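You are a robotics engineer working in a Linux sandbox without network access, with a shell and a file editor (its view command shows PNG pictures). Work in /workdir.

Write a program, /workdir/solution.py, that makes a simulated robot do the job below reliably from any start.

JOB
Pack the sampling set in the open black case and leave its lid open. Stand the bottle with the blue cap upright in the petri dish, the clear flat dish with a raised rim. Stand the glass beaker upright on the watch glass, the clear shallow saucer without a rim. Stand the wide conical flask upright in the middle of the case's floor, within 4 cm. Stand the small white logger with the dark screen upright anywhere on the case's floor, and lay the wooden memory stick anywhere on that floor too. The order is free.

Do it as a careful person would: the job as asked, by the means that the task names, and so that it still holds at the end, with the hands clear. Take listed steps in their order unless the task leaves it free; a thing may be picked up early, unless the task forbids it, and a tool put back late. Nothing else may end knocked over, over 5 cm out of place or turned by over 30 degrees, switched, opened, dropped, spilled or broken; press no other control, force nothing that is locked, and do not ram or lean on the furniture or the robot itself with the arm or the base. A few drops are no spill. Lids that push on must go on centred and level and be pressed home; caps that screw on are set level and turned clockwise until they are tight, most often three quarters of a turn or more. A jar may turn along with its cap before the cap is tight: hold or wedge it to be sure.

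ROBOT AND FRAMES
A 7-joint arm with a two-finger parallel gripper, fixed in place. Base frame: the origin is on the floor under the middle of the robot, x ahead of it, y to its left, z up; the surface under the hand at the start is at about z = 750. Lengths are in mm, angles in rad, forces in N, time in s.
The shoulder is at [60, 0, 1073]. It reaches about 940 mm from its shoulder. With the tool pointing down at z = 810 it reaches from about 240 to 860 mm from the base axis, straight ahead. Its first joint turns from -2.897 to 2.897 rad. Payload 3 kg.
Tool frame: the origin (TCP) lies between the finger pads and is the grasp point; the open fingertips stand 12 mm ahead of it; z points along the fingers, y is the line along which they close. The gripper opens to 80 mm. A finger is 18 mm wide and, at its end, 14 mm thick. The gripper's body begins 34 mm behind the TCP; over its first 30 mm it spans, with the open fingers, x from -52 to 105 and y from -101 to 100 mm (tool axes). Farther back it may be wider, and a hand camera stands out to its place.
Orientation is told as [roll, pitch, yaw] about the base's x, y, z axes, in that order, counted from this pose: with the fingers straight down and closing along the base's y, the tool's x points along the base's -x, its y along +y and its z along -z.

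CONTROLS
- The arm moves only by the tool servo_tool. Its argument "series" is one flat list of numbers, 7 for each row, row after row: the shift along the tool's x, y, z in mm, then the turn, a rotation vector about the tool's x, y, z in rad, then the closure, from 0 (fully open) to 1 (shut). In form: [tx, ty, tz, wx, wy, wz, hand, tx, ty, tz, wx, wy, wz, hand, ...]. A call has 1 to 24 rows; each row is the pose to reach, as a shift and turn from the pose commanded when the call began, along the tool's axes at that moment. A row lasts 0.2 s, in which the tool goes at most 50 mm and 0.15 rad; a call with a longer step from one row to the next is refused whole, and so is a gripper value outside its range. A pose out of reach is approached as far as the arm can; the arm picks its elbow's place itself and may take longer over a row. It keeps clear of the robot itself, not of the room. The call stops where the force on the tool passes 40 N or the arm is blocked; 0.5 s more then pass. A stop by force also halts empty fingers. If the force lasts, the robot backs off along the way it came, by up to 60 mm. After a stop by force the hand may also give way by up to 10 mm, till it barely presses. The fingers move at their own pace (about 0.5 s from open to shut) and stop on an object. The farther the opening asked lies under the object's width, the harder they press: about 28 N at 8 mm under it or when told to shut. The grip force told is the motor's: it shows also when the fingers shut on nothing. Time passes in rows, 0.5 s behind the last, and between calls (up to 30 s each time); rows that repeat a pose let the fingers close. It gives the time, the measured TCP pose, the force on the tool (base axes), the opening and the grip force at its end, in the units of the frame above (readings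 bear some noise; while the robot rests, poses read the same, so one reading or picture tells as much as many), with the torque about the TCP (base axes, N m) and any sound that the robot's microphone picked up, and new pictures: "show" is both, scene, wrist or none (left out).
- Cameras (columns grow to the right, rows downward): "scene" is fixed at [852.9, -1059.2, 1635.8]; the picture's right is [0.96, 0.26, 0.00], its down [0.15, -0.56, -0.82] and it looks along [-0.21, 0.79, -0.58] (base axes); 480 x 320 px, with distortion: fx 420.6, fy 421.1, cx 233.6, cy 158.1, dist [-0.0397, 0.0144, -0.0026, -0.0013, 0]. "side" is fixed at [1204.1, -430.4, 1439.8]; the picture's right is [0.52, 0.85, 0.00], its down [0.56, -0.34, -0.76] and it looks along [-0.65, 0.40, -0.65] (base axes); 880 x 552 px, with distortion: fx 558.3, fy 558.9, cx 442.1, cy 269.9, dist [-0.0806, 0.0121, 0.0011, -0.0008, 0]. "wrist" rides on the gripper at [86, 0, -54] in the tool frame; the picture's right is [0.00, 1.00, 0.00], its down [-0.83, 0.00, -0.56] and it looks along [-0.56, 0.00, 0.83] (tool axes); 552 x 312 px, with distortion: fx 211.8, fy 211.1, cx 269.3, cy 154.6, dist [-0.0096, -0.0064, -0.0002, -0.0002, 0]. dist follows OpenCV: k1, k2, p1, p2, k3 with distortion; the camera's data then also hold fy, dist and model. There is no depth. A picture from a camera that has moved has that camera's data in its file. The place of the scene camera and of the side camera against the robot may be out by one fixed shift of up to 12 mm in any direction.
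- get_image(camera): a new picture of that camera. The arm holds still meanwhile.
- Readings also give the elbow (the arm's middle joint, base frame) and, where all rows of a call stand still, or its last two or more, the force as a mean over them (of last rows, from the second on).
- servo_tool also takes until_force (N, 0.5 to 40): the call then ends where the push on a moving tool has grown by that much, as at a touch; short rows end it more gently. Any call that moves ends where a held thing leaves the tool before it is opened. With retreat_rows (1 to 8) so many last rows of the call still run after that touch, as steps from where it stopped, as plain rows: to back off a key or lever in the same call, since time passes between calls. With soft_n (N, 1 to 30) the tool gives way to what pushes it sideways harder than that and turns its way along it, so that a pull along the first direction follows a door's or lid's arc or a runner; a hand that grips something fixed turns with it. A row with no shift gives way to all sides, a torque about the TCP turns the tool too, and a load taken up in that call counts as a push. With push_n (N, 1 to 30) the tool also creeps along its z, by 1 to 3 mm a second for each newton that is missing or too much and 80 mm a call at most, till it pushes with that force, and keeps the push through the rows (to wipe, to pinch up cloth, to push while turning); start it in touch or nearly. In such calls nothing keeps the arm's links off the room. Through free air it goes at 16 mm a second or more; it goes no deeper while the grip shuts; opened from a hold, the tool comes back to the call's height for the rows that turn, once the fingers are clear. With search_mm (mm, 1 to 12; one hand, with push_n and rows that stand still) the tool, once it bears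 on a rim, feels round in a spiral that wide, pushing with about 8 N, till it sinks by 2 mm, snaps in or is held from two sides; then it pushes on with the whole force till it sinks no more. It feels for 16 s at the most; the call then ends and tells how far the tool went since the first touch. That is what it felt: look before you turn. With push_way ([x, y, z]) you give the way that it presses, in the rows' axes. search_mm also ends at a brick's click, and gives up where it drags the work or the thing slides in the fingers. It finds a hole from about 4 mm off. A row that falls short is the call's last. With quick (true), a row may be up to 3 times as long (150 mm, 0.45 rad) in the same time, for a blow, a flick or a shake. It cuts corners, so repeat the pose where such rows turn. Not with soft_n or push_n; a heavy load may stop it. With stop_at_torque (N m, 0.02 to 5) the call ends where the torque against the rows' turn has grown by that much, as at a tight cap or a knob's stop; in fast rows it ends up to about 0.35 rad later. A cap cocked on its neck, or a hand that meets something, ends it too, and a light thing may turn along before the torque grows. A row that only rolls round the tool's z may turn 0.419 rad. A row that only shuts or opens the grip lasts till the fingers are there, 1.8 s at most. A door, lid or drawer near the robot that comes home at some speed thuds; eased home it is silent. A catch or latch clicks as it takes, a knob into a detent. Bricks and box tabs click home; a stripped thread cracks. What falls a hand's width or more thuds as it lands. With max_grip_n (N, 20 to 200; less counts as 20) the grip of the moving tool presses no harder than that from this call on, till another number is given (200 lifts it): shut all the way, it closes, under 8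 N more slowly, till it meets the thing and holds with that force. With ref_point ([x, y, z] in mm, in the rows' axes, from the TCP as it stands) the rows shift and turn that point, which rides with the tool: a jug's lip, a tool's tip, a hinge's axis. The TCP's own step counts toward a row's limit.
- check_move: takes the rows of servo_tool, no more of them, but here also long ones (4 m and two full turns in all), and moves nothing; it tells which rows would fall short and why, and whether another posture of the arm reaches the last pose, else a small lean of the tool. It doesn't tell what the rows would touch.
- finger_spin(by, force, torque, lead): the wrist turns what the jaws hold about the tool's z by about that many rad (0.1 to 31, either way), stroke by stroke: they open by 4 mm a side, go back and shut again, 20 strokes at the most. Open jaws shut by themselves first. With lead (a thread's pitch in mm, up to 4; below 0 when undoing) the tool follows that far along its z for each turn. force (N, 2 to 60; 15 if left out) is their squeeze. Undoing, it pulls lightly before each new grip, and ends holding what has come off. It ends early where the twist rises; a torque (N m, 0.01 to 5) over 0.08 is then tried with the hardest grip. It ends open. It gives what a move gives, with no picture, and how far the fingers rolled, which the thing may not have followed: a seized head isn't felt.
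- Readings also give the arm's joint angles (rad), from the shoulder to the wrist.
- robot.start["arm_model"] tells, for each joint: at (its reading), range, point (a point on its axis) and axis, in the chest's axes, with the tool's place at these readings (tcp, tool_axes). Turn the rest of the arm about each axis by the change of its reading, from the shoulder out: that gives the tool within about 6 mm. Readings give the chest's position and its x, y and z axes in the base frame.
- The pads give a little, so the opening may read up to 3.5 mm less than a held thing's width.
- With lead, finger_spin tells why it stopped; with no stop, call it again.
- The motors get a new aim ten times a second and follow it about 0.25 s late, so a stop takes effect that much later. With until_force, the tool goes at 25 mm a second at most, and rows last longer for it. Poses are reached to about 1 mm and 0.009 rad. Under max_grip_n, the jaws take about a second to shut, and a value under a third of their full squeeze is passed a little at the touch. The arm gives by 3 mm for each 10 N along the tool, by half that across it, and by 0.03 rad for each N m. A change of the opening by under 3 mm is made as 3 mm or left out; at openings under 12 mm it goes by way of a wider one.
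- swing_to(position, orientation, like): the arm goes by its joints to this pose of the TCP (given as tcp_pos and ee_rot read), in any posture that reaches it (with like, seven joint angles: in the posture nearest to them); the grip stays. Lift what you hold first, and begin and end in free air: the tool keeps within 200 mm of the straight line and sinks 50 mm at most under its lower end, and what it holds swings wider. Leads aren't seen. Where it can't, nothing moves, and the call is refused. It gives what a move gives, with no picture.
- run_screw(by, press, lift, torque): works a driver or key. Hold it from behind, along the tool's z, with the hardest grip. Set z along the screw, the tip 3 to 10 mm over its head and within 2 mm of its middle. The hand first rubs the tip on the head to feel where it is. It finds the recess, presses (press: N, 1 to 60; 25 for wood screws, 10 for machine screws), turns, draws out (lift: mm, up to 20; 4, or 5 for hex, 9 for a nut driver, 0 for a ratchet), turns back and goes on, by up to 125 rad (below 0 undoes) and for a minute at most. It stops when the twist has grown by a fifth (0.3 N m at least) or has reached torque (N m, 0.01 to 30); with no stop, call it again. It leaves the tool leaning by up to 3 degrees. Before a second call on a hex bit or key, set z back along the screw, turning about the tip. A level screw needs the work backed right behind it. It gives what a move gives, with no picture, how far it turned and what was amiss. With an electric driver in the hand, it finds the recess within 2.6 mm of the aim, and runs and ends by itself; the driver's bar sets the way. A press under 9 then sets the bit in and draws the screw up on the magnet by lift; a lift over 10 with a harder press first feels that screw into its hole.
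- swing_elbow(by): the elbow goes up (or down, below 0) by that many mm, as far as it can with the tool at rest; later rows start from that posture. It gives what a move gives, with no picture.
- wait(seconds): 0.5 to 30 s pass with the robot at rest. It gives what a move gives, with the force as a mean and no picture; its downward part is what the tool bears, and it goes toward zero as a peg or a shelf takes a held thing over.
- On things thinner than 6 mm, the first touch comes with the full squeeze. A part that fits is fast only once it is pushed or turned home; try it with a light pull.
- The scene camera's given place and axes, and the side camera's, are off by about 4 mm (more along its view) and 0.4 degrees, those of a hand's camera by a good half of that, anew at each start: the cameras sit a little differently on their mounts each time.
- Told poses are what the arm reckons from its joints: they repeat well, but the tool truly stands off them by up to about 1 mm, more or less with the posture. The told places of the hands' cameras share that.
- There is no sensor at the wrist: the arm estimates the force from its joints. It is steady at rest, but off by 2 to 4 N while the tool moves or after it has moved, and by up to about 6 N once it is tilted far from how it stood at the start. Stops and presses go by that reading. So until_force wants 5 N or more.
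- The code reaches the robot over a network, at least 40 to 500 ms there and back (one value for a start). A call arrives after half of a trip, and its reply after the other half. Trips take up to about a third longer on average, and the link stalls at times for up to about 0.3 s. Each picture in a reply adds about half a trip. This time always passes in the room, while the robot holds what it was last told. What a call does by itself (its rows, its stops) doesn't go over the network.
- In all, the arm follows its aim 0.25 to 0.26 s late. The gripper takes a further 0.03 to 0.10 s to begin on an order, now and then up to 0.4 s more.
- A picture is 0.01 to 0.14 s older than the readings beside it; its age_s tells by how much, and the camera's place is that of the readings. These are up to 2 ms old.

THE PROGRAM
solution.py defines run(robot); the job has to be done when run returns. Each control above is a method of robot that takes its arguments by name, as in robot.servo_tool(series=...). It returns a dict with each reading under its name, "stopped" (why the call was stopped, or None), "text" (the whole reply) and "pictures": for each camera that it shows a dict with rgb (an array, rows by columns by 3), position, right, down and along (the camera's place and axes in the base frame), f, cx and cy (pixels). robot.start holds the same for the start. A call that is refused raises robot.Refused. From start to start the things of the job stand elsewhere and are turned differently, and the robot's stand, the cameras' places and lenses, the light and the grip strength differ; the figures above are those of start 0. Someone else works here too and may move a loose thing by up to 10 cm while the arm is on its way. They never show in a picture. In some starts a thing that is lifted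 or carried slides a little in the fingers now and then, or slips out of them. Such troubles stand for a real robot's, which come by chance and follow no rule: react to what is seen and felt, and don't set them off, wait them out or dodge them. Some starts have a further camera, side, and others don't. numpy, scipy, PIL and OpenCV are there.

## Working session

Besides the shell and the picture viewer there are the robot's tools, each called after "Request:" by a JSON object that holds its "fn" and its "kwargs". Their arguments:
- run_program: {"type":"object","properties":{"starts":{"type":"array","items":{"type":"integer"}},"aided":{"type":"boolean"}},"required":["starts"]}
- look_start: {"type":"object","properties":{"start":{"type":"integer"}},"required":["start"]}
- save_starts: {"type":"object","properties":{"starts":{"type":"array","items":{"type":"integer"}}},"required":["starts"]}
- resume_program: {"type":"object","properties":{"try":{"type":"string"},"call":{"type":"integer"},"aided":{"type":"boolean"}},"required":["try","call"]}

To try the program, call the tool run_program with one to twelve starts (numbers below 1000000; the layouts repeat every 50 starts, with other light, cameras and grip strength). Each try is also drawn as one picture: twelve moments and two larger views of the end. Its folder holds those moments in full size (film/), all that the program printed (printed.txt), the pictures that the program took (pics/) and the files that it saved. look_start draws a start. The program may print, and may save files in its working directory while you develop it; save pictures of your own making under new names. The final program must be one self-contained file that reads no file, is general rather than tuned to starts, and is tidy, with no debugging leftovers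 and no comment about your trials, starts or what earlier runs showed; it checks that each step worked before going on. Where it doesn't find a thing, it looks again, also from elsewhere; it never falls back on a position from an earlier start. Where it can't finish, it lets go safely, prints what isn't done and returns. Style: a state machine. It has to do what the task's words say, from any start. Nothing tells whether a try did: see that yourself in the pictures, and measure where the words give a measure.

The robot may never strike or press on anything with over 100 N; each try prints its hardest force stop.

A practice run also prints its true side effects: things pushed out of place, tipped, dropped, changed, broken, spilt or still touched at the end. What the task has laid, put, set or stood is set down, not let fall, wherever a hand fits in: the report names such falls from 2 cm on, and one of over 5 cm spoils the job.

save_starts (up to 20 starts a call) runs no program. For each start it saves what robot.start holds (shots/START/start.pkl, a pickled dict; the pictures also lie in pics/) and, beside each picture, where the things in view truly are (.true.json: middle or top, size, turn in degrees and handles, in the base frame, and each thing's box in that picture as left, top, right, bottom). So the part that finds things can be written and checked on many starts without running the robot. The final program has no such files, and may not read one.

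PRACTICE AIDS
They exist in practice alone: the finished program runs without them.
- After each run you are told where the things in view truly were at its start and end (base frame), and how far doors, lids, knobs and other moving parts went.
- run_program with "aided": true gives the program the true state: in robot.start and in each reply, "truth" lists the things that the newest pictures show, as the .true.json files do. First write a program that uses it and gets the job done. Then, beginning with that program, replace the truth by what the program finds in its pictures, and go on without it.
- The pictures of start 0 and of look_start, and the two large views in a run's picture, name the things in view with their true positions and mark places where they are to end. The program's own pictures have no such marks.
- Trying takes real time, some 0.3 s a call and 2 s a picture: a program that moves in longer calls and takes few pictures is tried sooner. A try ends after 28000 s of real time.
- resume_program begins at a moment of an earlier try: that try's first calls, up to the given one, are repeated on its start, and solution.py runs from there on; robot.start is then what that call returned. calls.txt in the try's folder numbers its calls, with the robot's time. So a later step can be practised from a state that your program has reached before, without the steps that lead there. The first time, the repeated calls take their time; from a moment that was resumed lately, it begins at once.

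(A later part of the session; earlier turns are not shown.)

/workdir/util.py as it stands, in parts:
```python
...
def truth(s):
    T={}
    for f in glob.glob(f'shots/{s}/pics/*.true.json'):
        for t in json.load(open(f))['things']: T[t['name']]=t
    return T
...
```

```bash
cd /workdir && cat x/aided.py lib.py build.py t5.py
```

```text
import pickle,time
NAMES={'water bottle':BOTTLE,'lab beaker':BEAKER,'conical flask':FLASK,'room logger':LOGGER,'wooden memory stick':STICK}
class Rec:
    "records every reply"
    def __init__(self,robot):
        self.r=robot;self.start=robot.start;self.Refused=robot.Refused;self.log=[('start',{},robot.start,'')];self.T={};self.tag='';self.up(robot.start);self.f=open('log.txt','w')
    def up(self,r):
        for t in r.get('truth',[]): self.T[t['name']]=t
    def say(self,*a): print(*a,file=self.f,flush=True)
    def __getattr__(self,n):
        def call(**k):
            try: r=getattr(self.r,n)(**k)
            except self.Refused as e: self.say('REFUSED',n,e);raise
            self.log.append((n,k,r,self.tag));self.up(r)
            if 'time' in r: self.say(len(self.log)-1,self.tag,n,r['time'],r['tcp_pos'],r['force'],r['opening'],r['finger_force'],r['stopped'] or '',[l for l in r['text'].split('\n') if l.split(':')[0] not in ('time','tcp_pos','ee_rot','force','wrist_torque','opening','finger_force','joint angles','elbow','chest position','chest axes',"joints allow a turn about the tool's z of")] or '')
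            else: self.say(len(self.log)-1,self.tag,n,k)
            return r
        return call
def run(robot):
    np.set_printoptions(suppress=True,precision=1,linewidth=200)
    R=Rec(robot)
    try: job(R)
    finally: pickle.dump(R.log,open('log.pkl','wb'))
def job(R):
    arm=Arm(R);w=World();d=R.start
    views=[View(p,arm.joints,80,c=='wrist') for c,p in d['pictures'].items()]
    w.workstation,_=find_workstation(views);w.case,_=find_case(views,w.workstation)
    def sync():
        T=R.T
        if 'tool case' in T:
            t=T['tool case'];c=t.get('centre',t.get('top'));w.case=flat_pose(c[0],c[1],750,np.radians(t['yaw']))
        for n,k in NAMES.items():
            if n in T:
                t=T[n];s=np.array([*t['centre'][:2],t['foot_top_z'][0],np.radians(t['yaw'])])
                if k in w.spots and k not in w.packed and np.abs(s-w.spots[k])[:3].max()>3 and k is not cur[0]: R.say('MOVED',n,w.spots[k],s)
                w.spots[k]=s
        for n in (PETRI,WATCH_GLASS):
            if n in T: w.dishes[n]=np.array([*T[n]['centre'][:2],754,0])
        for n in T:
            t=T[n]
            if ('black box' in n or 'spanner' in n or ('stick' in n and 'wooden' not in n) or 'dongle' in n) and 'size' in t and 'foot_top_z' in t:
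                hx,hy=t['size'][0]/2,t['size'][1]/2
                if 'box' in n and 75<t['tilt']<105: hy=t['size'][2]/2+3
                w.clutter[n]=[Block((-hx,-hy,t['foot_top_z'][0]),(hx,hy,t['foot_top_z'][1]),flat_pose(*t['centre'][:2],0,np.radians(t['yaw'])))]
    cur=[None];sync()
    def look(target,eye,tag,spread=40):
        R.tag=tag;e,c=eyes_about(np.array(eye,float),spread)
        sw=plan_look(Space(w.solids()+[Block((-2000,-2000,0),(2000,2000,900))],80),arm.joints,np.array(target,float),e,c,placed([LID],w.case)+placed([MONITOR],w.workstation))
        if sw is None: R.say('no view',tag);return
        arm.swing(sw);arm.view();sync()
    for b in (-0.8,0.2): look([480*np.cos(b),480*np.sin(b),750],[420*np.cos(b),420*np.sin(b),1200],'bench')
    look(*apply(w.workstation,[(170,70,96),(170,-60,340)]),'pc')
    for e in ((-170,-60,270),(0,-170,280),(170,-60,270)): look(*apply(w.case,[(0,20,10),e]),'case')
    R.tag='fixed';arm.view('scene')
    for k in KINDS:
        cur[0]=None
        for attempt in range(3):
            p=plan_picking(w,k,arm.joints,arm.opening)
            if p is None: print('no plan',k.name);break
            grip,held,swings,total,_=p;R.tag=k.name+' pre';R.say(k.name,held,grip.width)
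            if arm.asked<grip.opening-3: arm.jaws(grip.opening)
            if not arm.swing(swings): continue
            if abs(arm.asked-grip.opening)>1: arm.jaws(grip.opening)
            old=w.spots[k].copy();arm.view();sync()
            if np.abs(old-w.spots[k])[:3].max()>8: continue
            cur[0]=k;st=stance_at(w.spots[k],held);R.tag=k.name+' in'
            arm.slide((stance_pose(backed_off(st,30)),12))
            arm.slide((stance_pose(st),5),until_force=7);arm.jaws(0);R.tag=k.name+' shut'
            R.tag=k.name+' lift';ok=arm.slide((stance_pose(shifted(st,LIFT*UP)),8));arm.view()
            R.say('held',R.T[[n for n in NAMES if NAMES[n] is k][0]])
            if arm.opening<grip.width-8: R.say('lost');arm.jaws(grip.opening);arm.slide((stance_pose(backed_off(st,APPROACH)),15));arm.view();sync();continue
            p=plan_placing(w,k,held,grip,arm.joints)
            if p is None: print('no placing',k.name);return
            swings,path,spot=p;R.tag=k.name+' carry'
            if not arm.swing(swings): print('carry stopped',k.name,arm.reading['stopped']);arm.view();arm.view('scene');return
            arm.view();R.say('held',R.T[[n for n in NAMES if NAMES[n] is k][0]]);R.tag=k.name+' down'
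            arm.slide((stance_pose(path[3]),12));arm.view();R.say('held',R.T[[n for n in NAMES if NAMES[n] is k][0]],spot)
            arm.slide((stance_pose(shifted(path[5],5*UP)),3),(stance_pose(shifted(path[5],-8*UP)),1),until_force=5);R.say('down',arm.tool[:3,3]-path[5,:3])
            R.tag=k.name+' set';arm.jaws(grip.opening)
            arm.slide((stance_pose(backed_off(arm.stance,APPROACH)),12));R.tag=k.name+' left';arm.view();sync();w.packed.add(k)
            t=R.T[[n for n in NAMES if NAMES[n] is k][0]];R.say('left',t);R.say('RESULT',k.name,np.array(t['centre'][:2])-spot[:2],t['foot_top_z'],t['tilt']);break
    arm.jaws(80)
    for e in ((-130,-100,300),(130,-100,300)): look(*apply(w.case,[(0,20,10),e]),'end')
import build,time,sys,os
from util import *
exec(compile(build.source(),'all','exec'))
np.set_printoptions(suppress=True,linewidth=200,precision=2)
def sviews(s,cams=('scene','side','wrist')):
    d=start(s);return [View(d['pictures'][c],np.array(d['joint angles']),d['opening'],c=='wrist') for c in cams]
def wrap(a): return (a+np.pi)%(2*np.pi)-np.pi
def truecase(s):
    c,a=casepose(truth(s));return flat_pose(c[0],c[1],750,a)
def rtool(r): return pose(Rotation.from_euler("xyz", r["ee_rot"]).as_matrix() @ TOOL_DOWN, r["tcp_pos"])
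def shots(run,tags=None):
    "pictures of a recorded run: dicts with view, tag, truth, tool, opening, n"
    log=pickle.load(open(f'/workdir/runs/{run}/log.pkl','rb'));out=[];last=None;r=log[0][2];T={}
    M=camera_mount(r['pictures']['wrist'],np.array(r['joint angles']),rtool(r),r['opening'])
    for n,(name,args,r,tag) in enumerate(log):
        if 'time' in r: last=r
        T={**T,**{t['name']:t for t in r.get('truth',[])}}
        for c,p in (r.get('pictures') or {}).items():
            if tags and not any((tag or 'start').endswith(t) for t in tags): continue
            v=View(p,np.array(last['joint angles']),last['opening'],c=='wrist',rtool(last)@M if c=='wrist' else None)
            out.append(dict(view=v,cam=c,tag=tag or 'start',truth={t['name']:t for t in r.get('truth',[])},all=T,n=n,opening=last['opening'],joints=np.array(last['joint angles']),tool=rtool(last)))
    return out
def bgr(v,g=.7): return np.ascontiguousarray(gam(v.rgb[...,::-1].astype(np.uint8),g))
def runs(*pre): return [r for r in sorted(os.listdir('/workdir/runs')) if r[:3] in pre and os.path.exists(f'/workdir/runs/{r}/log.pkl')]
def tc(S):
    for sh in S:
        if 'tool case' in sh['truth']:
            t=sh['truth']['tool case'];c=t.get('centre',t.get('top'));return flat_pose(c[0],c[1],750,np.radians(t['yaw']))
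def tframe(t): return flat_pose(*t['centre'][:2],t['foot_top_z'][0],np.radians(t['yaw']))
def alltruth(s):
    T={}
    for k in (s%50,s%50+50):
        if os.path.exists(f'/workdir/shots/{k}'): T={**truth(k),**T}
    return T
def truews(s,T=None):
    T={**alltruth(s),**(T or {})}
    if 'space key' in T:
        k=np.array(T['space key']['centre']);a=0 if k[1]>400 else -np.pi/4
        return flat_pose(*(k-turn(2,a)@[355-360,424-582,0])[:2],750,a)
import glob,sys
def source(): return ''.join(open(f).read() for f in sorted(glob.glob('/workdir/src/*.py')))
if __name__=='__main__':
    s=source()
    for extra in sys.argv[1:]: s+='\n\n'+open(extra).read()
    open('/workdir/solution.py','w').write(s)
from lib import *
NAMES={'water bottle':BOTTLE,'lab beaker':BEAKER,'conical flask':FLASK,'room logger':LOGGER,'wooden memory stick':STICK}
WS=pickle.load(open('ws_scene,side,wrist.pkl','rb'))
WS[47]=flat_pose(360,582,750,0)
def alltruth(s):
    T={}
    for k in (s%50,s%50+50):
        if os.path.exists(f'shots/{k}'): T={**truth(k),**T}
    return T
def trueworld(s):
    T=alltruth(s);w=World();w.case=truecase(s);w.workstation=WS[s]
    for n,k in NAMES.items():
        if n in T: t=T[n];w.spots[k]=np.array([*t['centre'][:2],t['foot_top_z'][0],np.radians(t['yaw'])])
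    for n,p in ((PETRI,(-90,68,4)),(WATCH_GLASS,(90,68,4))): w.dishes[n]=np.array([*apply(w.case,[p])[0],0])
    return w
if __name__=='__main__':
  for s in map(int,sys.argv[1:]):
    w=trueworld(s);d=start(s);q=np.array(d['joint angles']);out=f'{s}: ';t0=time.time()
    for k in KINDS:
        if k not in w.spots: out+=f' {k.name} unknown |';continue
        p=plan_picking(w,k,q,80)
        if p is None: out+=f' {k.name} FAIL |';continue
        grip,held,swings,total,(sw2,way,spot)=p
        out+=f' {k.name[:3]} w{grip.width} t{np.degrees(held[4]):.0f} c{total:.1f} n{len(swings)},{len(sw2)} |'
        q=Space([],80).follow(sw2[-1],way[None])[0][0];w.spots[k]=spot;w.packed.add(k)
    print(out,round(time.time()-t0),'s',flush=True)
```

```bash
cd /workdir && cat util.py mont.py && python -c "
from util import *
import collections
C=collections.Counter()
for s in range(50):
    for n in truth(s): C[n]+=1
print(C)
T=truth(0)
for n,t in T.items(): print(n,{k:v for k,v in t.items() if k not in('name','box')})
" | cut -c1-400
```

```text
import pickle,json,glob,cv2,numpy as np
from mont import mont
def truth(s):
    T={}
    for f in glob.glob(f'shots/{s}/pics/*.true.json'):
        for t in json.load(open(f))['things']: T[t['name']]=t
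    return T
def start(s): return pickle.load(open(f'shots/{s}/start.pkl','rb'))
def proj(c,P):
    P=np.asarray(P,float)-np.asarray(c['position'])
    x=P@np.asarray(c['right']);y=P@np.asarray(c['down']);z=P@np.asarray(c['along'])
    x=x/z;y=y/z;k1,k2,p1,p2,k3=c.get('dist',[0]*5);r=x*x+y*y
    g=1+k1*r+k2*r*r
    return np.stack([c['cx']+c['f']*(x*g+2*p1*x*y+p2*(r+2*x*x)),c['cy']+c.get('fy',c['f'])*(y*g+p1*(r+2*y*y)+2*p2*x*y)],-1)
def gam(im,g=0.55): return (255*(im/255.)**g).astype(np.uint8)
def casepose(T):
    p=np.array(T['petri dish']['centre'][:2]);
    if 'tool case' in T:
        t=T['tool case'];return np.array(t.get('centre',t.get('top'))[:2]),np.radians(t['yaw'])
    a=np.radians(T['petri dish']['yaw']-90);R=np.array([[np.cos(a),-np.sin(a)],[np.sin(a),np.cos(a)]])
    return p-R@[-90,68],a
def roomT(s):
    "room frame = base frame of start 8; returns R(3x3),t : base = R@room+t"
    T=truth(s%50) if 'space key' in truth(s%50) else truth(s)
    if 'space key' not in T: return None
    k=np.array(T['space key']['centre']);a=0 if k[1]>400 else -np.pi/4
    R=np.array([[np.cos(a),-np.sin(a),0],[np.sin(a),np.cos(a),0],[0,0,1]])
    return R,k-R@[355,424,771]
def plane(p,o,ex,ey,u0,u1,v0,v1,res=1.,grid=100,g=.6):
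    U,V=np.meshgrid(np.arange(u0,u1,res),np.arange(v1,v0,-res))
    P=np.asarray(o)+U[...,None]*np.asarray(ex)+V[...,None]*np.asarray(ey)
    m=proj(p,P).astype(np.float32);D=P-p['position'];z=D@p['along'];m[(z<.45*np.linalg.norm(D,axis=-1))]=-1
    im=gam(cv2.remap(np.ascontiguousarray(p['rgb'][...,::-1]),m[...,0],m[...,1],cv2.INTER_CUBIC),g)
    if grid:
      for u in range(int(np.ceil(u0/grid)*grid),int(u1),grid):
        x=int((u-u0)/res);im[::4,x]=(0,0,255);cv2.putText(im,str(u),(x+2,im.shape[0]-4),0,.4,(0,255,255),1)
      for v in range(int(np.ceil((v0+1)/grid)*grid),int(v1),grid):
        y=int((v1-v)/res);im[y,::4]=(0,0,255);cv2.putText(im,str(v),(2,y-2),0,.4,(0,255,255),1)
    return im
import cv2,numpy as np,sys
def mont(files,cols,out,scale=1,labels=None):
    ims=[cv2.imread(f) if isinstance(f,str) else f for f in files]
    ims=[cv2.resize(i,None,fx=scale,fy=scale,interpolation=cv2.INTER_AREA if scale<1 else cv2.INTER_CUBIC) if scale!=1 else i.copy() for i in ims]
    h=max(i.shape[0] for i in ims);w=max(i.shape[1] for i in ims)
    rows=(len(ims)+cols-1)//cols
    M=np.zeros((rows*h,cols*w,3),np.uint8)
    for k,i in enumerate(ims):
        if labels: cv2.putText(i,str(labels[k]),(3,15),0,0.55,(0,255,255),2)
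        M[k//cols*h:k//cols*h+i.shape[0],k%cols*w:k%cols*w+i.shape[1]]=i
    cv2.imwrite(out,M)
Counter({'wooden memory stick': 50, 'room logger': 50, 'water bottle': 50, 'petri dish': 50, 'lab beaker': 50, 'watch glass': 50, 'conical flask': 50, 'tool case': 49, 'cap': 36, 'tool case lid': 28, 'alt key': 19, 'space key': 16, 'ctrl key': 15, 'fn key': 14, '10 mm spanner': 13, 'shift key': 12, 'second alt key': 11, 'letter v key': 11, 'backslash key': 10, 'letter b key': 9, 'chromatograph sta
wooden memory stick {'centre': [790.0, 216.0, 851.0], 'size': [21.0, 64.0, 10.0], 'yaw': 116.0, 'tilt': 0, 'foot_top_z': [846.0, 856.0]}
tool case {'top': [682.0, -260.0, 754.0], 'size': [270.0, 230.0], 'yaw': -44.0}
room logger {'centre': [930.0, 62.0, 884.0], 'size': [68.0, 28.0, 76.0], 'yaw': 145.0, 'tilt': 0, 'foot_top_z': [846.0, 922.0]}
water bottle {'centre': [466.0, 16.0, 818.0], 'size': [70.0, 70.0, 136.0], 'yaw': -41.0, 'tilt': 0, 'foot_top_z': [750.0, 886.0]}
petri dish {'centre': [664.0, -149.0, 761.0], 'size': [88.0, 88.0, 14.0], 'yaw': 46.0, 'tilt': 0, 'foot_top_z': [754.0, 768.0]}
lab beaker {'centre': [499.0, -83.0, 797.0], 'size': [75.0, 71.0, 95.0], 'yaw': 38.0, 'tilt': 0, 'foot_top_z': [750.0, 845.0]}
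watch glass {'centre': [793.0, -274.0, 760.0], 'size': [80.0, 80.0, 11.0], 'yaw': 47.0, 'tilt': 9, 'foot_top_z': [747.0, 773.0]}
conical flask {'centre': [417.0, -426.0, 822.0], 'size': [84.0, 84.0, 145.0], 'yaw': 178.0, 'tilt': 0, 'foot_top_z': [750.0, 895.0]}
cap {'centre': [466.0, 16.0, 879.0], 'size': [47.0, 47.0, 26.0], 'yaw': -41.0, 'tilt': 0, 'foot_top_z': [866.0, 892.0]}
tool case lid {'centre': [778.0, -160.0, 933.0], 'handles': [[792.0, -145.0, 1061.0]], 'moves': 'turns', 'axis': [-0.72, 0.69, 0.0], 'pivot': [768.0, -170.0, 808.0], 'now': 100.0, 'shut_open': [0.0, 100.0]}
space key {'centre': [622.0, 120.0, 771.0], 'handles': [[622.0, 120.0, 776.0]], 'moves': 'slides', 'axis': [0.0, 0.0, -1.0], 'now': -0.0, 'shut_open': [0.0, 3.0]}
second alt key {'centre': [673.0, 71.0, 771.0], 'handles': [[673.0, 70.0, 776.0]], 'moves': 'slides', 'axis': [0.0, 0.0, -1.0], 'now': -0.0, 'shut_open': [0.0, 3.0]}
alt key {'centre': [570.0, 169.0, 771.0], 'handles': [[570.0, 169.0, 776.0]], 'moves': 'slides', 'axis': [0.0, 0.0, -1.0], 'now': -0.0, 'shut_open': [0.0, 3.0]}
sys key {'centre': [691.0, 54.0, 771.0], 'handles': [[690.0, 54.0, 776.0]], 'moves': 'slides', 'axis': [0.0, 0.0, -1.0], 'now': -0.0, 'shut_open': [0.0, 3.0]}
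letter n key {'centre': [647.0, 122.0, 771.0], 'handles': [[647.0, 122.0, 776.0]], 'moves': 'slides', 'axis': [0.0, 0.0, -1.0], 'now': -0.0, 'shut_open': [0.0, 3.0]}
letter b key {'centre': [633.0, 135.0, 771.0], 'handles': [[633.0, 135.0, 776.0]], 'moves': 'slides', 'axis': [0.0, 0.0, -1.0], 'now': -0.0, 'shut_open': [0.0, 3.0]}
```

View /workdir/start0/pics/000_side.png

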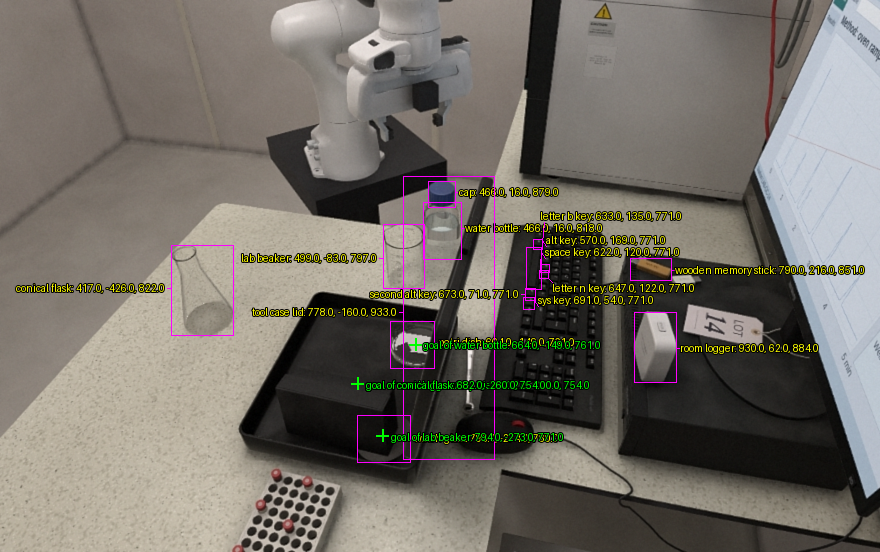

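```bash
cd /workdir && ls *.py && cat t9.py && echo ------- && cat t10.py && echo ---- && cat t8.py
```

```text
build.py
lib.py
mont.py
solution.py
t1.py
t10.py
t2.py
t3.py
t4.py
t5.py
t6.py
t7.py
t8.py
t9.py
tab.py
util.py
from lib import *
TN={'bottle':'water bottle','beaker':'lab beaker','flask':'conical flask','logger':'room logger','stick':'wooden memory stick'}
LK=dict(bottle=BOTTLE_LOOKS,beaker=BEAKER_LOOKS,flask=FLASK_LOOKS,logger=LOGGER_LOOKS,stick=STICK_LOOKS)
R={}
for run in runs('006','007'):
    S=shots(run,['lift','carry','down','left','pre','end']);C=tc(S)
    for sh in S:
      for k in (LK if sh['tag']=='end' else [sh['tag'].split()[0]]):
        ph=sh['tag'].split()[-1];t=sh['truth'].get(TN[k]);L=LK[k];v=sh['view']
        if t is None: R.setdefault((k,ph),[]).append([np.nan]*5);continue
        F=tframe(t)
        if k=='beaker': F=moved(F,F[:3,0]*1.7)
        if ph in('left','pre','end'):
            so=placed([LID]+CASE_WALLS,C)
            f,a=L.refit(F,[v],so);g,b=L.refit(moved(F,[25,-20,0]),[v],so);R.setdefault((k,ph),[]).append([np.linalg.norm((f-F)[:2,3]),0,0,a,b]);continue
        off=inverse(sh['tool'])@F;mt=lambda v,tool,reach:L.matcher()(v,tool@off,reach)
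        t2,a=fit(sh['tool'],[v],mt,(4,0,4,0,.02,0),(10,5,3));_,b=fit(sh['tool'],[v],mt,(.01,0,0,0,0,0),(3,))
        e=inverse(F)@t2@off;R.setdefault((k,ph),[]).append([np.linalg.norm(e[:2,3]),abs(e[2,3]),np.degrees(np.arccos(min(1,e[2,2]))),a,b])
for k,v in sorted(R.items()):
    v=np.array(v);print(f'{k[0]:7s}{k[1]:6s}',len(v),int(np.isnan(v[:,0]).sum()),'xy,z,tilt med',np.nanmedian(v[:,:3],0).round(1),'max',np.nanmax(v[:,:3],0).round(1),'agree',np.nanpercentile(v[:,3],[0,15,50]),'other',np.nanpercentile(v[:,4],[0,50,100]))
-------
from t9 import *
Ms=np.array([inverse(t)@v.told for v,t,o in D]);NOM=pose(Rotation.from_matrix(Ms[:,:3,:3]).mean().as_matrix(),Ms[:,:3,3].mean(0));print(NOM.round(4).tolist(),Ms[:,:3,3].std(0),np.degrees(rotvec(Ms[:,:3,:3]@NOM[:3,:3].T)).std(0))
p=np.array([10,8.73,-5.4])
for v,t,o in D: v.told=t@NOM
for it in range(3):
    out=[calib([d],p) for d in D]
    e=np.array([apply(inverse(t)@v.told@inverse(v.told@M)@t,[(p[0],40+p[1],p[2]),(p[0],-40-p[1],p[2])])-[(p[0],40+p[1],p[2]),(p[0],-40-p[1],p[2])] for (v,t,o),(M,_,_) in zip(D,out)])
    T=np.array([M[:3,3] for M,_,_ in out]);print(p,'t',T.mean(0),T.std(0))
    m=e.mean((0,1));ray=unit(np.array([p[0]-86,47,p[2]+55]));k=-m[0]/ray[0];p=p+[m[0],0,m[2]]
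hull=np.vstack([rounded(143.2,123.3,12.5,36.5),rounded(141.7,121.8,12.5,3.2)])
for mode in ('start','nom'):
  E=[];SC=[]
  for run in runs('006','007'):
    S=[s for s in shots(run) if s['cam']=='wrist'];C=tc(S);M0=inverse(S[0]['tool'])@S[0]['view'].told if mode=='start' else NOM
    for sh in S: sh['view'].told=sh['tool']@M0
    shs=[(sh['view'],sh['tool'],sh['opening']) for sh in S if sh['tag'] in('case','bench')]
    M1,_,s1=calib(shs,p);M2,C2,s2=calib(shs,p,C,hull);SC.append((s1,s2))
    o=f'{run[-2:]} {M1[:3,3]} {M2[:3,3]} {np.degrees(rotvec(M2[:3,:3]))} dC {(C2-C)[:2,3]} {s1:.2f} {s2:.2f}'
    for sh in S:
        if sh['tag']=='bottle pre':
            v=sh['view'];F=tframe(sh['truth']['water bottle'])
            for m in (np.eye(4),M1,M2):
                v.frame=v.told@m;f,a=fit(F,[v],capm,SLIDE,(8,4));o+=f' | {(f-F)[:2,3].round(1)} {a:.2f}';E.append((f-F)[:2,3])
    if mode=='nom': print(o)
  print(mode,np.mean(SC,0),np.array(E).reshape(-1,3,2).mean(0).ravel(),np.array(E).reshape(-1,3,2).std(0).ravel())
----
from lib import *
TN={'bottle':'water bottle','beaker':'lab beaker','flask':'conical flask','logger':'room logger','stick':'wooden memory stick','white':'white memory stick','petri':'petri dish','watch':'watch glass'}
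LK=dict(bottle=BOTTLE_LOOKS,beaker=BEAKER_LOOKS,flask=FLASK_LOOKS,logger=LOGGER_LOOKS,stick=STICK_LOOKS,white=WHITE_STICK_LOOKS,petri=PETRI_LOOKS,watch=WATCH_GLASS_LOOKS)
def ground(chart,W,C):
    z=np.full(chart.shape,750.)
    for b,top in ((KEYBOARD.placed(W),774),(COMPUTER.placed(W),846),(CASE_BODY.placed(C),754)): z[b.distance(chart.points(760))<3]=top
    return z
for run in runs('006','007')[int(sys.argv[1])::2]:
    S=shots(run,['start','case','bench','pc']);C=tc(S);T=S[-1]['all']
    V=[s['view'] for s in S if s['cam']=='wrist'];W,a=find_workstation(V)
    so=placed([LID]+CASE_WALLS,C)+placed([COMPUTER,MONITOR],W);o=f'{run[-2:]} ws{a:.2f}';found={}
    for name,L in LK.items():
        t0=time.time()
        if name in('petri','watch'): chart=Chart(C[:2,3],180,1.5);lv=754;VV=V[-3:]
        elif name in('bottle','beaker','flask'): chart=Chart(apply(W,[(180,-500,0)])[0],520,2);lv=750;VV=V[:3]
        else: chart=Chart(apply(W,[(170,120,0)])[0],230,2);lv=846;VV=[s['view'] for s in S if s['tag']=='pc']
        g=ground(chart,W,C);al=g==lv
        for n,f in found.items():
            if n!='stick' and name!='watch': al&=np.linalg.norm(chart.xy-f[:2,3],axis=-1)>(65 if lv==750 else 25)
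        if name=='white': al&=np.linalg.norm(chart.xy-found['stick'][:2,3],axis=-1)>15
        f,a=L.search(VV,chart,g,al,so);found[name]=f
        if TN[name] not in T: o+=f' |{name[:3]} ? {a:.2f}';continue
        t=T[TN[name]];F=flat_pose(*t['centre'][:2],0,np.radians(t['yaw']));e=inverse(F)@f
        al&=np.linalg.norm(chart.xy-f[:2,3],axis=-1)>30;f2,b=L.search(VV,chart,g,al,so)
        if np.linalg.norm((f2-f)[:2,3])<15: b=0
        y=spout_yaw(f,VV)-yaw_of(F) if name=='beaker' else yaw_of(e)
        o+=f' |{name[:3]} {e[0,3]:.0f},{e[1,3]:.0f}'+(f',{np.degrees(wrap(y)):.0f}°' if name in('beaker','logger','stick','white') else '')+f' {a:.2f}/{b:.2f}'.replace('0.','.')
        if run[-2:]=='10': o+=f' {(time.time()-t0)/2:.1f}s'
    print(o,flush=True)
```

```bash
cd /workdir && python -c "
from util import *
import collections
C=collections.Counter()
for s in range(60):
    for n in truth(s): C[n]+=1
print([(n,c) for n,c in C.items() if 'key' not in n])
for s in range(50):
    T={**truth(s)}
    for n,t in T.items():
        if 'spanner' in n: print(s,t['centre'],t['size'],end=' | ')
"; tail -30 runs/007_start85/log.txt | cut -c1-260
```

```text
[('wooden memory stick', 60), ('tool case', 59), ('room logger', 60), ('water bottle', 60), ('petri dish', 60), ('lab beaker', 60), ('watch glass', 60), ('conical flask', 60), ('cap', 43), ('tool case lid', 32), ('small black box', 9), ('lot tag', 3), ('10 mm spanner', 15), ('black box lid', 7), ('vial cap', 1)]
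5 [525.0, 62.0, 753.0] [141.0, 23.0, 7.0] | 11 [453.0, -198.0, 753.0] [141.0, 23.0, 7.0] | 17 [483.0, 95.0, 753.0] [141.0, 23.0, 7.0] | 25 [535.0, 89.0, 753.0] [141.0, 23.0, 7.0] | 29 [438.0, -215.0, 753.0] [141.0, 23.0, 7.0] | 31 [690.0, 274.0, 842.0] [141.0, 23.0, 7.0] | 32 [274.0, -690.0, 842.0] [141.0, 23.0, 7.0] | 35 [628.0, 56.0, 753.0] [141.0, 23.0, 7.0] | 37 [806.0, -163.0, 753.0] [141.0, 23.0, 7.0] | 41 [706.0, 85.0, 753.0] [141.0, 23.0, 7.0] | 43 [425.0, -170.0, 753.0] [141.0, 23.0, 7.0] | 45 [480.0, 176.0, 753.0] [141.0, 23.0, 7.0] | 49 [386.0, -262.0, 753.0] [141.0, 23.0, 7.0] | 98 flask pre get_image {'camera': 'wrist'}
99 flask in servo_tool 170.1 [564.7, -41.1, 901.8] [-1.0, -0.8, -1.3] 70.3 0.0  
100 flask in servo_tool 172.1 [562.0, -26.4, 876.1] [-1.1, -1.9, -1.1] 70.3 0.1  
101 flask in servo_tool 173.8 [561.9, -26.3, 876.2] [-0.8, -1.7, -0.3] 36.7 21.3  ['mean force: [-0.95, -1.66, -0.55]']
102 flask lift servo_tool 175.4 [562.2, -26.4, 900.4] [-0.2, -1.1, -2.7] 36.7 22.1  
103 flask lift get_image {'camera': 'wrist'}
held {'name': 'conical flask', 'centre': [562.0, -26.0, 847.0], 'size': [84.0, 84.0, 145.0], 'yaw': 161.0, 'tilt': 0, 'foot_top_z': [774.0, 920.0]}
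104 flask carry swing_to 179.6 [578.1, -300.0, 1066.3] [0.4, -0.3, -1.8] 36.7 22.3  
105 flask carry swing_to 182.8 [584.4, 60.8, 1258.1] [0.0, 0.2, -2.0] 36.7 22.5  
106 flask carry swing_to 184.5 [554.6, 276.4, 1105.4] [0.2, 1.4, -2.0] 36.7 22.0  
107 flask carry swing_to 185.9 [595.1, 222.2, 951.7] [0.3, 1.1, -1.0] 36.7 22.1  
108 flask carry get_image {'camera': 'wrist'}
held {'name': 'conical flask', 'centre': [595.0, 222.0, 898.0], 'size': [84.0, 84.0, 145.0], 'yaw': -54.0, 'tilt': 0, 'foot_top_z': [826.0, 971.0]}
109 flask down servo_tool 188.2 [595.6, 221.8, 897.5] [0.3, 1.2, -1.2] 36.7 22.0  
110 flask down get_image {'camera': 'wrist'}
held {'name': 'conical flask', 'centre': [595.0, 222.0, 844.0], 'size': [84.0, 84.0, 145.0], 'yaw': -54.0, 'tilt': 0, 'foot_top_z': [772.0, 917.0]} [595.1 222.3 754.    5.3]
111 flask down servo_tool 192.1 [595.5, 221.9, 880.1] [0.6, 0.4, -0.2] 36.7 21.8 stopped in row 13: the force on the tool changed by as much as was asked; the commanded pose now lies on the row's line, as far along as the tool got ["stopped in row 13: the forc
down [ 0.4 -0.4  0.1]
112 flask set servo_tool 193.7 [595.5, 221.9, 880.2] [0.7, 0.4, -0.3] 69.7 0.0  ['mean force: [0.66, 0.47, -0.37]']
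113 flask set servo_tool 195.7 [608.4, 251.6, 936.5] [-0.2, 0.6, -1.5] 69.7 0.0  
114 flask left get_image {'camera': 'wrist'}
left {'name': 'conical flask', 'centre': [595.0, 222.0, 826.0], 'size': [84.0, 84.0, 145.0], 'yaw': -54.0, 'tilt': 0, 'foot_top_z': [754.0, 899.0]}
RESULT flask [-0.1 -0.3] [754.0, 899.0] 0
115 flask left servo_tool 197.4 [608.3, 251.8, 936.3] [-0.2, 0.5, -1.5] 79.5 0.1  ['mean force: [-0.19, 0.5, -1.48]']
116 end swing_to 198.9 [596.5, 293.3, 1008.8] [0.6, 0.2, 0.2] 79.5 0.1  
117 end swing_to 201.3 [672.9, 291.2, 980.2] [1.3, 0.6, -1.4] 79.5 0.0  
118 end get_image {'camera': 'wrist'}
119 end swing_to 205.2 [616.9, 259.1, 972.7] [0.1, 0.3, -1.3] 79.5 0.1  
120 end swing_to 207.5 [558.2, 309.7, 980.2] [-1.2, 0.3, -1.1] 79.5 0.1  
121 end get_image {'camera': 'wrist'}
```

```bash
cd /workdir && grep -h -B2 -A2 REFUSED runs/00[67]*/log.txt | cut -c1-300 | head -30; cat x/swing.py; grep -h "stopped" runs/00[67]*/log.txt | grep -v "as much as was asked" | cut -c1-330 | head
```

```text
84 bottle lift get_image {'camera': 'wrist'}
held {'name': 'water bottle', 'centre': [414.0, 76.0, 843.0], 'size': [70.0, 70.0, 136.0], 'yaw': 29.0, 'tilt': 0, 'foot_top_z': [775.0, 911.0]}
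REFUSED swing_to it found no way there; nothing moved
85 bottle carry get_image {'camera': 'wrist'}
86 bottle carry get_image {'camera': 'scene'}
def run(robot):
    import time
    np.set_printoptions(suppress=True,precision=3,linewidth=200)
    def swing(q):
        T=tool_pose(np.array(q,float));t=time.time()
        e=Rotation.from_matrix(T[:3,:3]@TOOL_DOWN.T).as_euler('xyz')
        try:
            r=robot.swing_to(position=T[:3,3].tolist(),orientation=e.tolist(),like=list(map(float,q)))
            print(r['time'],round(time.time()-t,1),np.array(r['joint angles'])-q,np.array(r['tcp_pos'])-T[:3,3],r['stopped'],r['text'].split('\n')[0][:100]);return r
        except robot.Refused as x: print('refused',x)
    q=np.array(robot.start['joint angles'])
    if abs(q[0]+0.082)<0.01:
        swing(np.array([-0.9,-0.5,-0.6,2.0,1.5,1.0,-2.0]))
    else:
        q=np.array([0,-0.5,0,2.2,0,1.4,0.]);swing(q)
        for d in (0.05,0.1,0.2,0.4,0.8):
            q[0]-=d;swing(q)
        for d in (0.2,0.4,0.8,1.6):
            q[6]-=d;swing(q)
        for d in (0.2,0.4,0.8,1.2):
            q[4]-=d;swing(q)
        for q in ([-1,-.5,0,2.9,-2.6,0.4,-3.4],[-1,-.5,0,3.0,-2.8,0.2,-3.6],[-1,-.5,0,3.0,-2.8,-0.3,-3.6],[-1,-.5,0,2.2,0,1.4,0],[-1.7,-.5,1.2,2.2,0,1.4,0],[-1.7,.3,1.2,1.2,0,1.4,0],[-1.7,.5,1.2,.5,0,1.4,0]): swing(np.array(q))
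```

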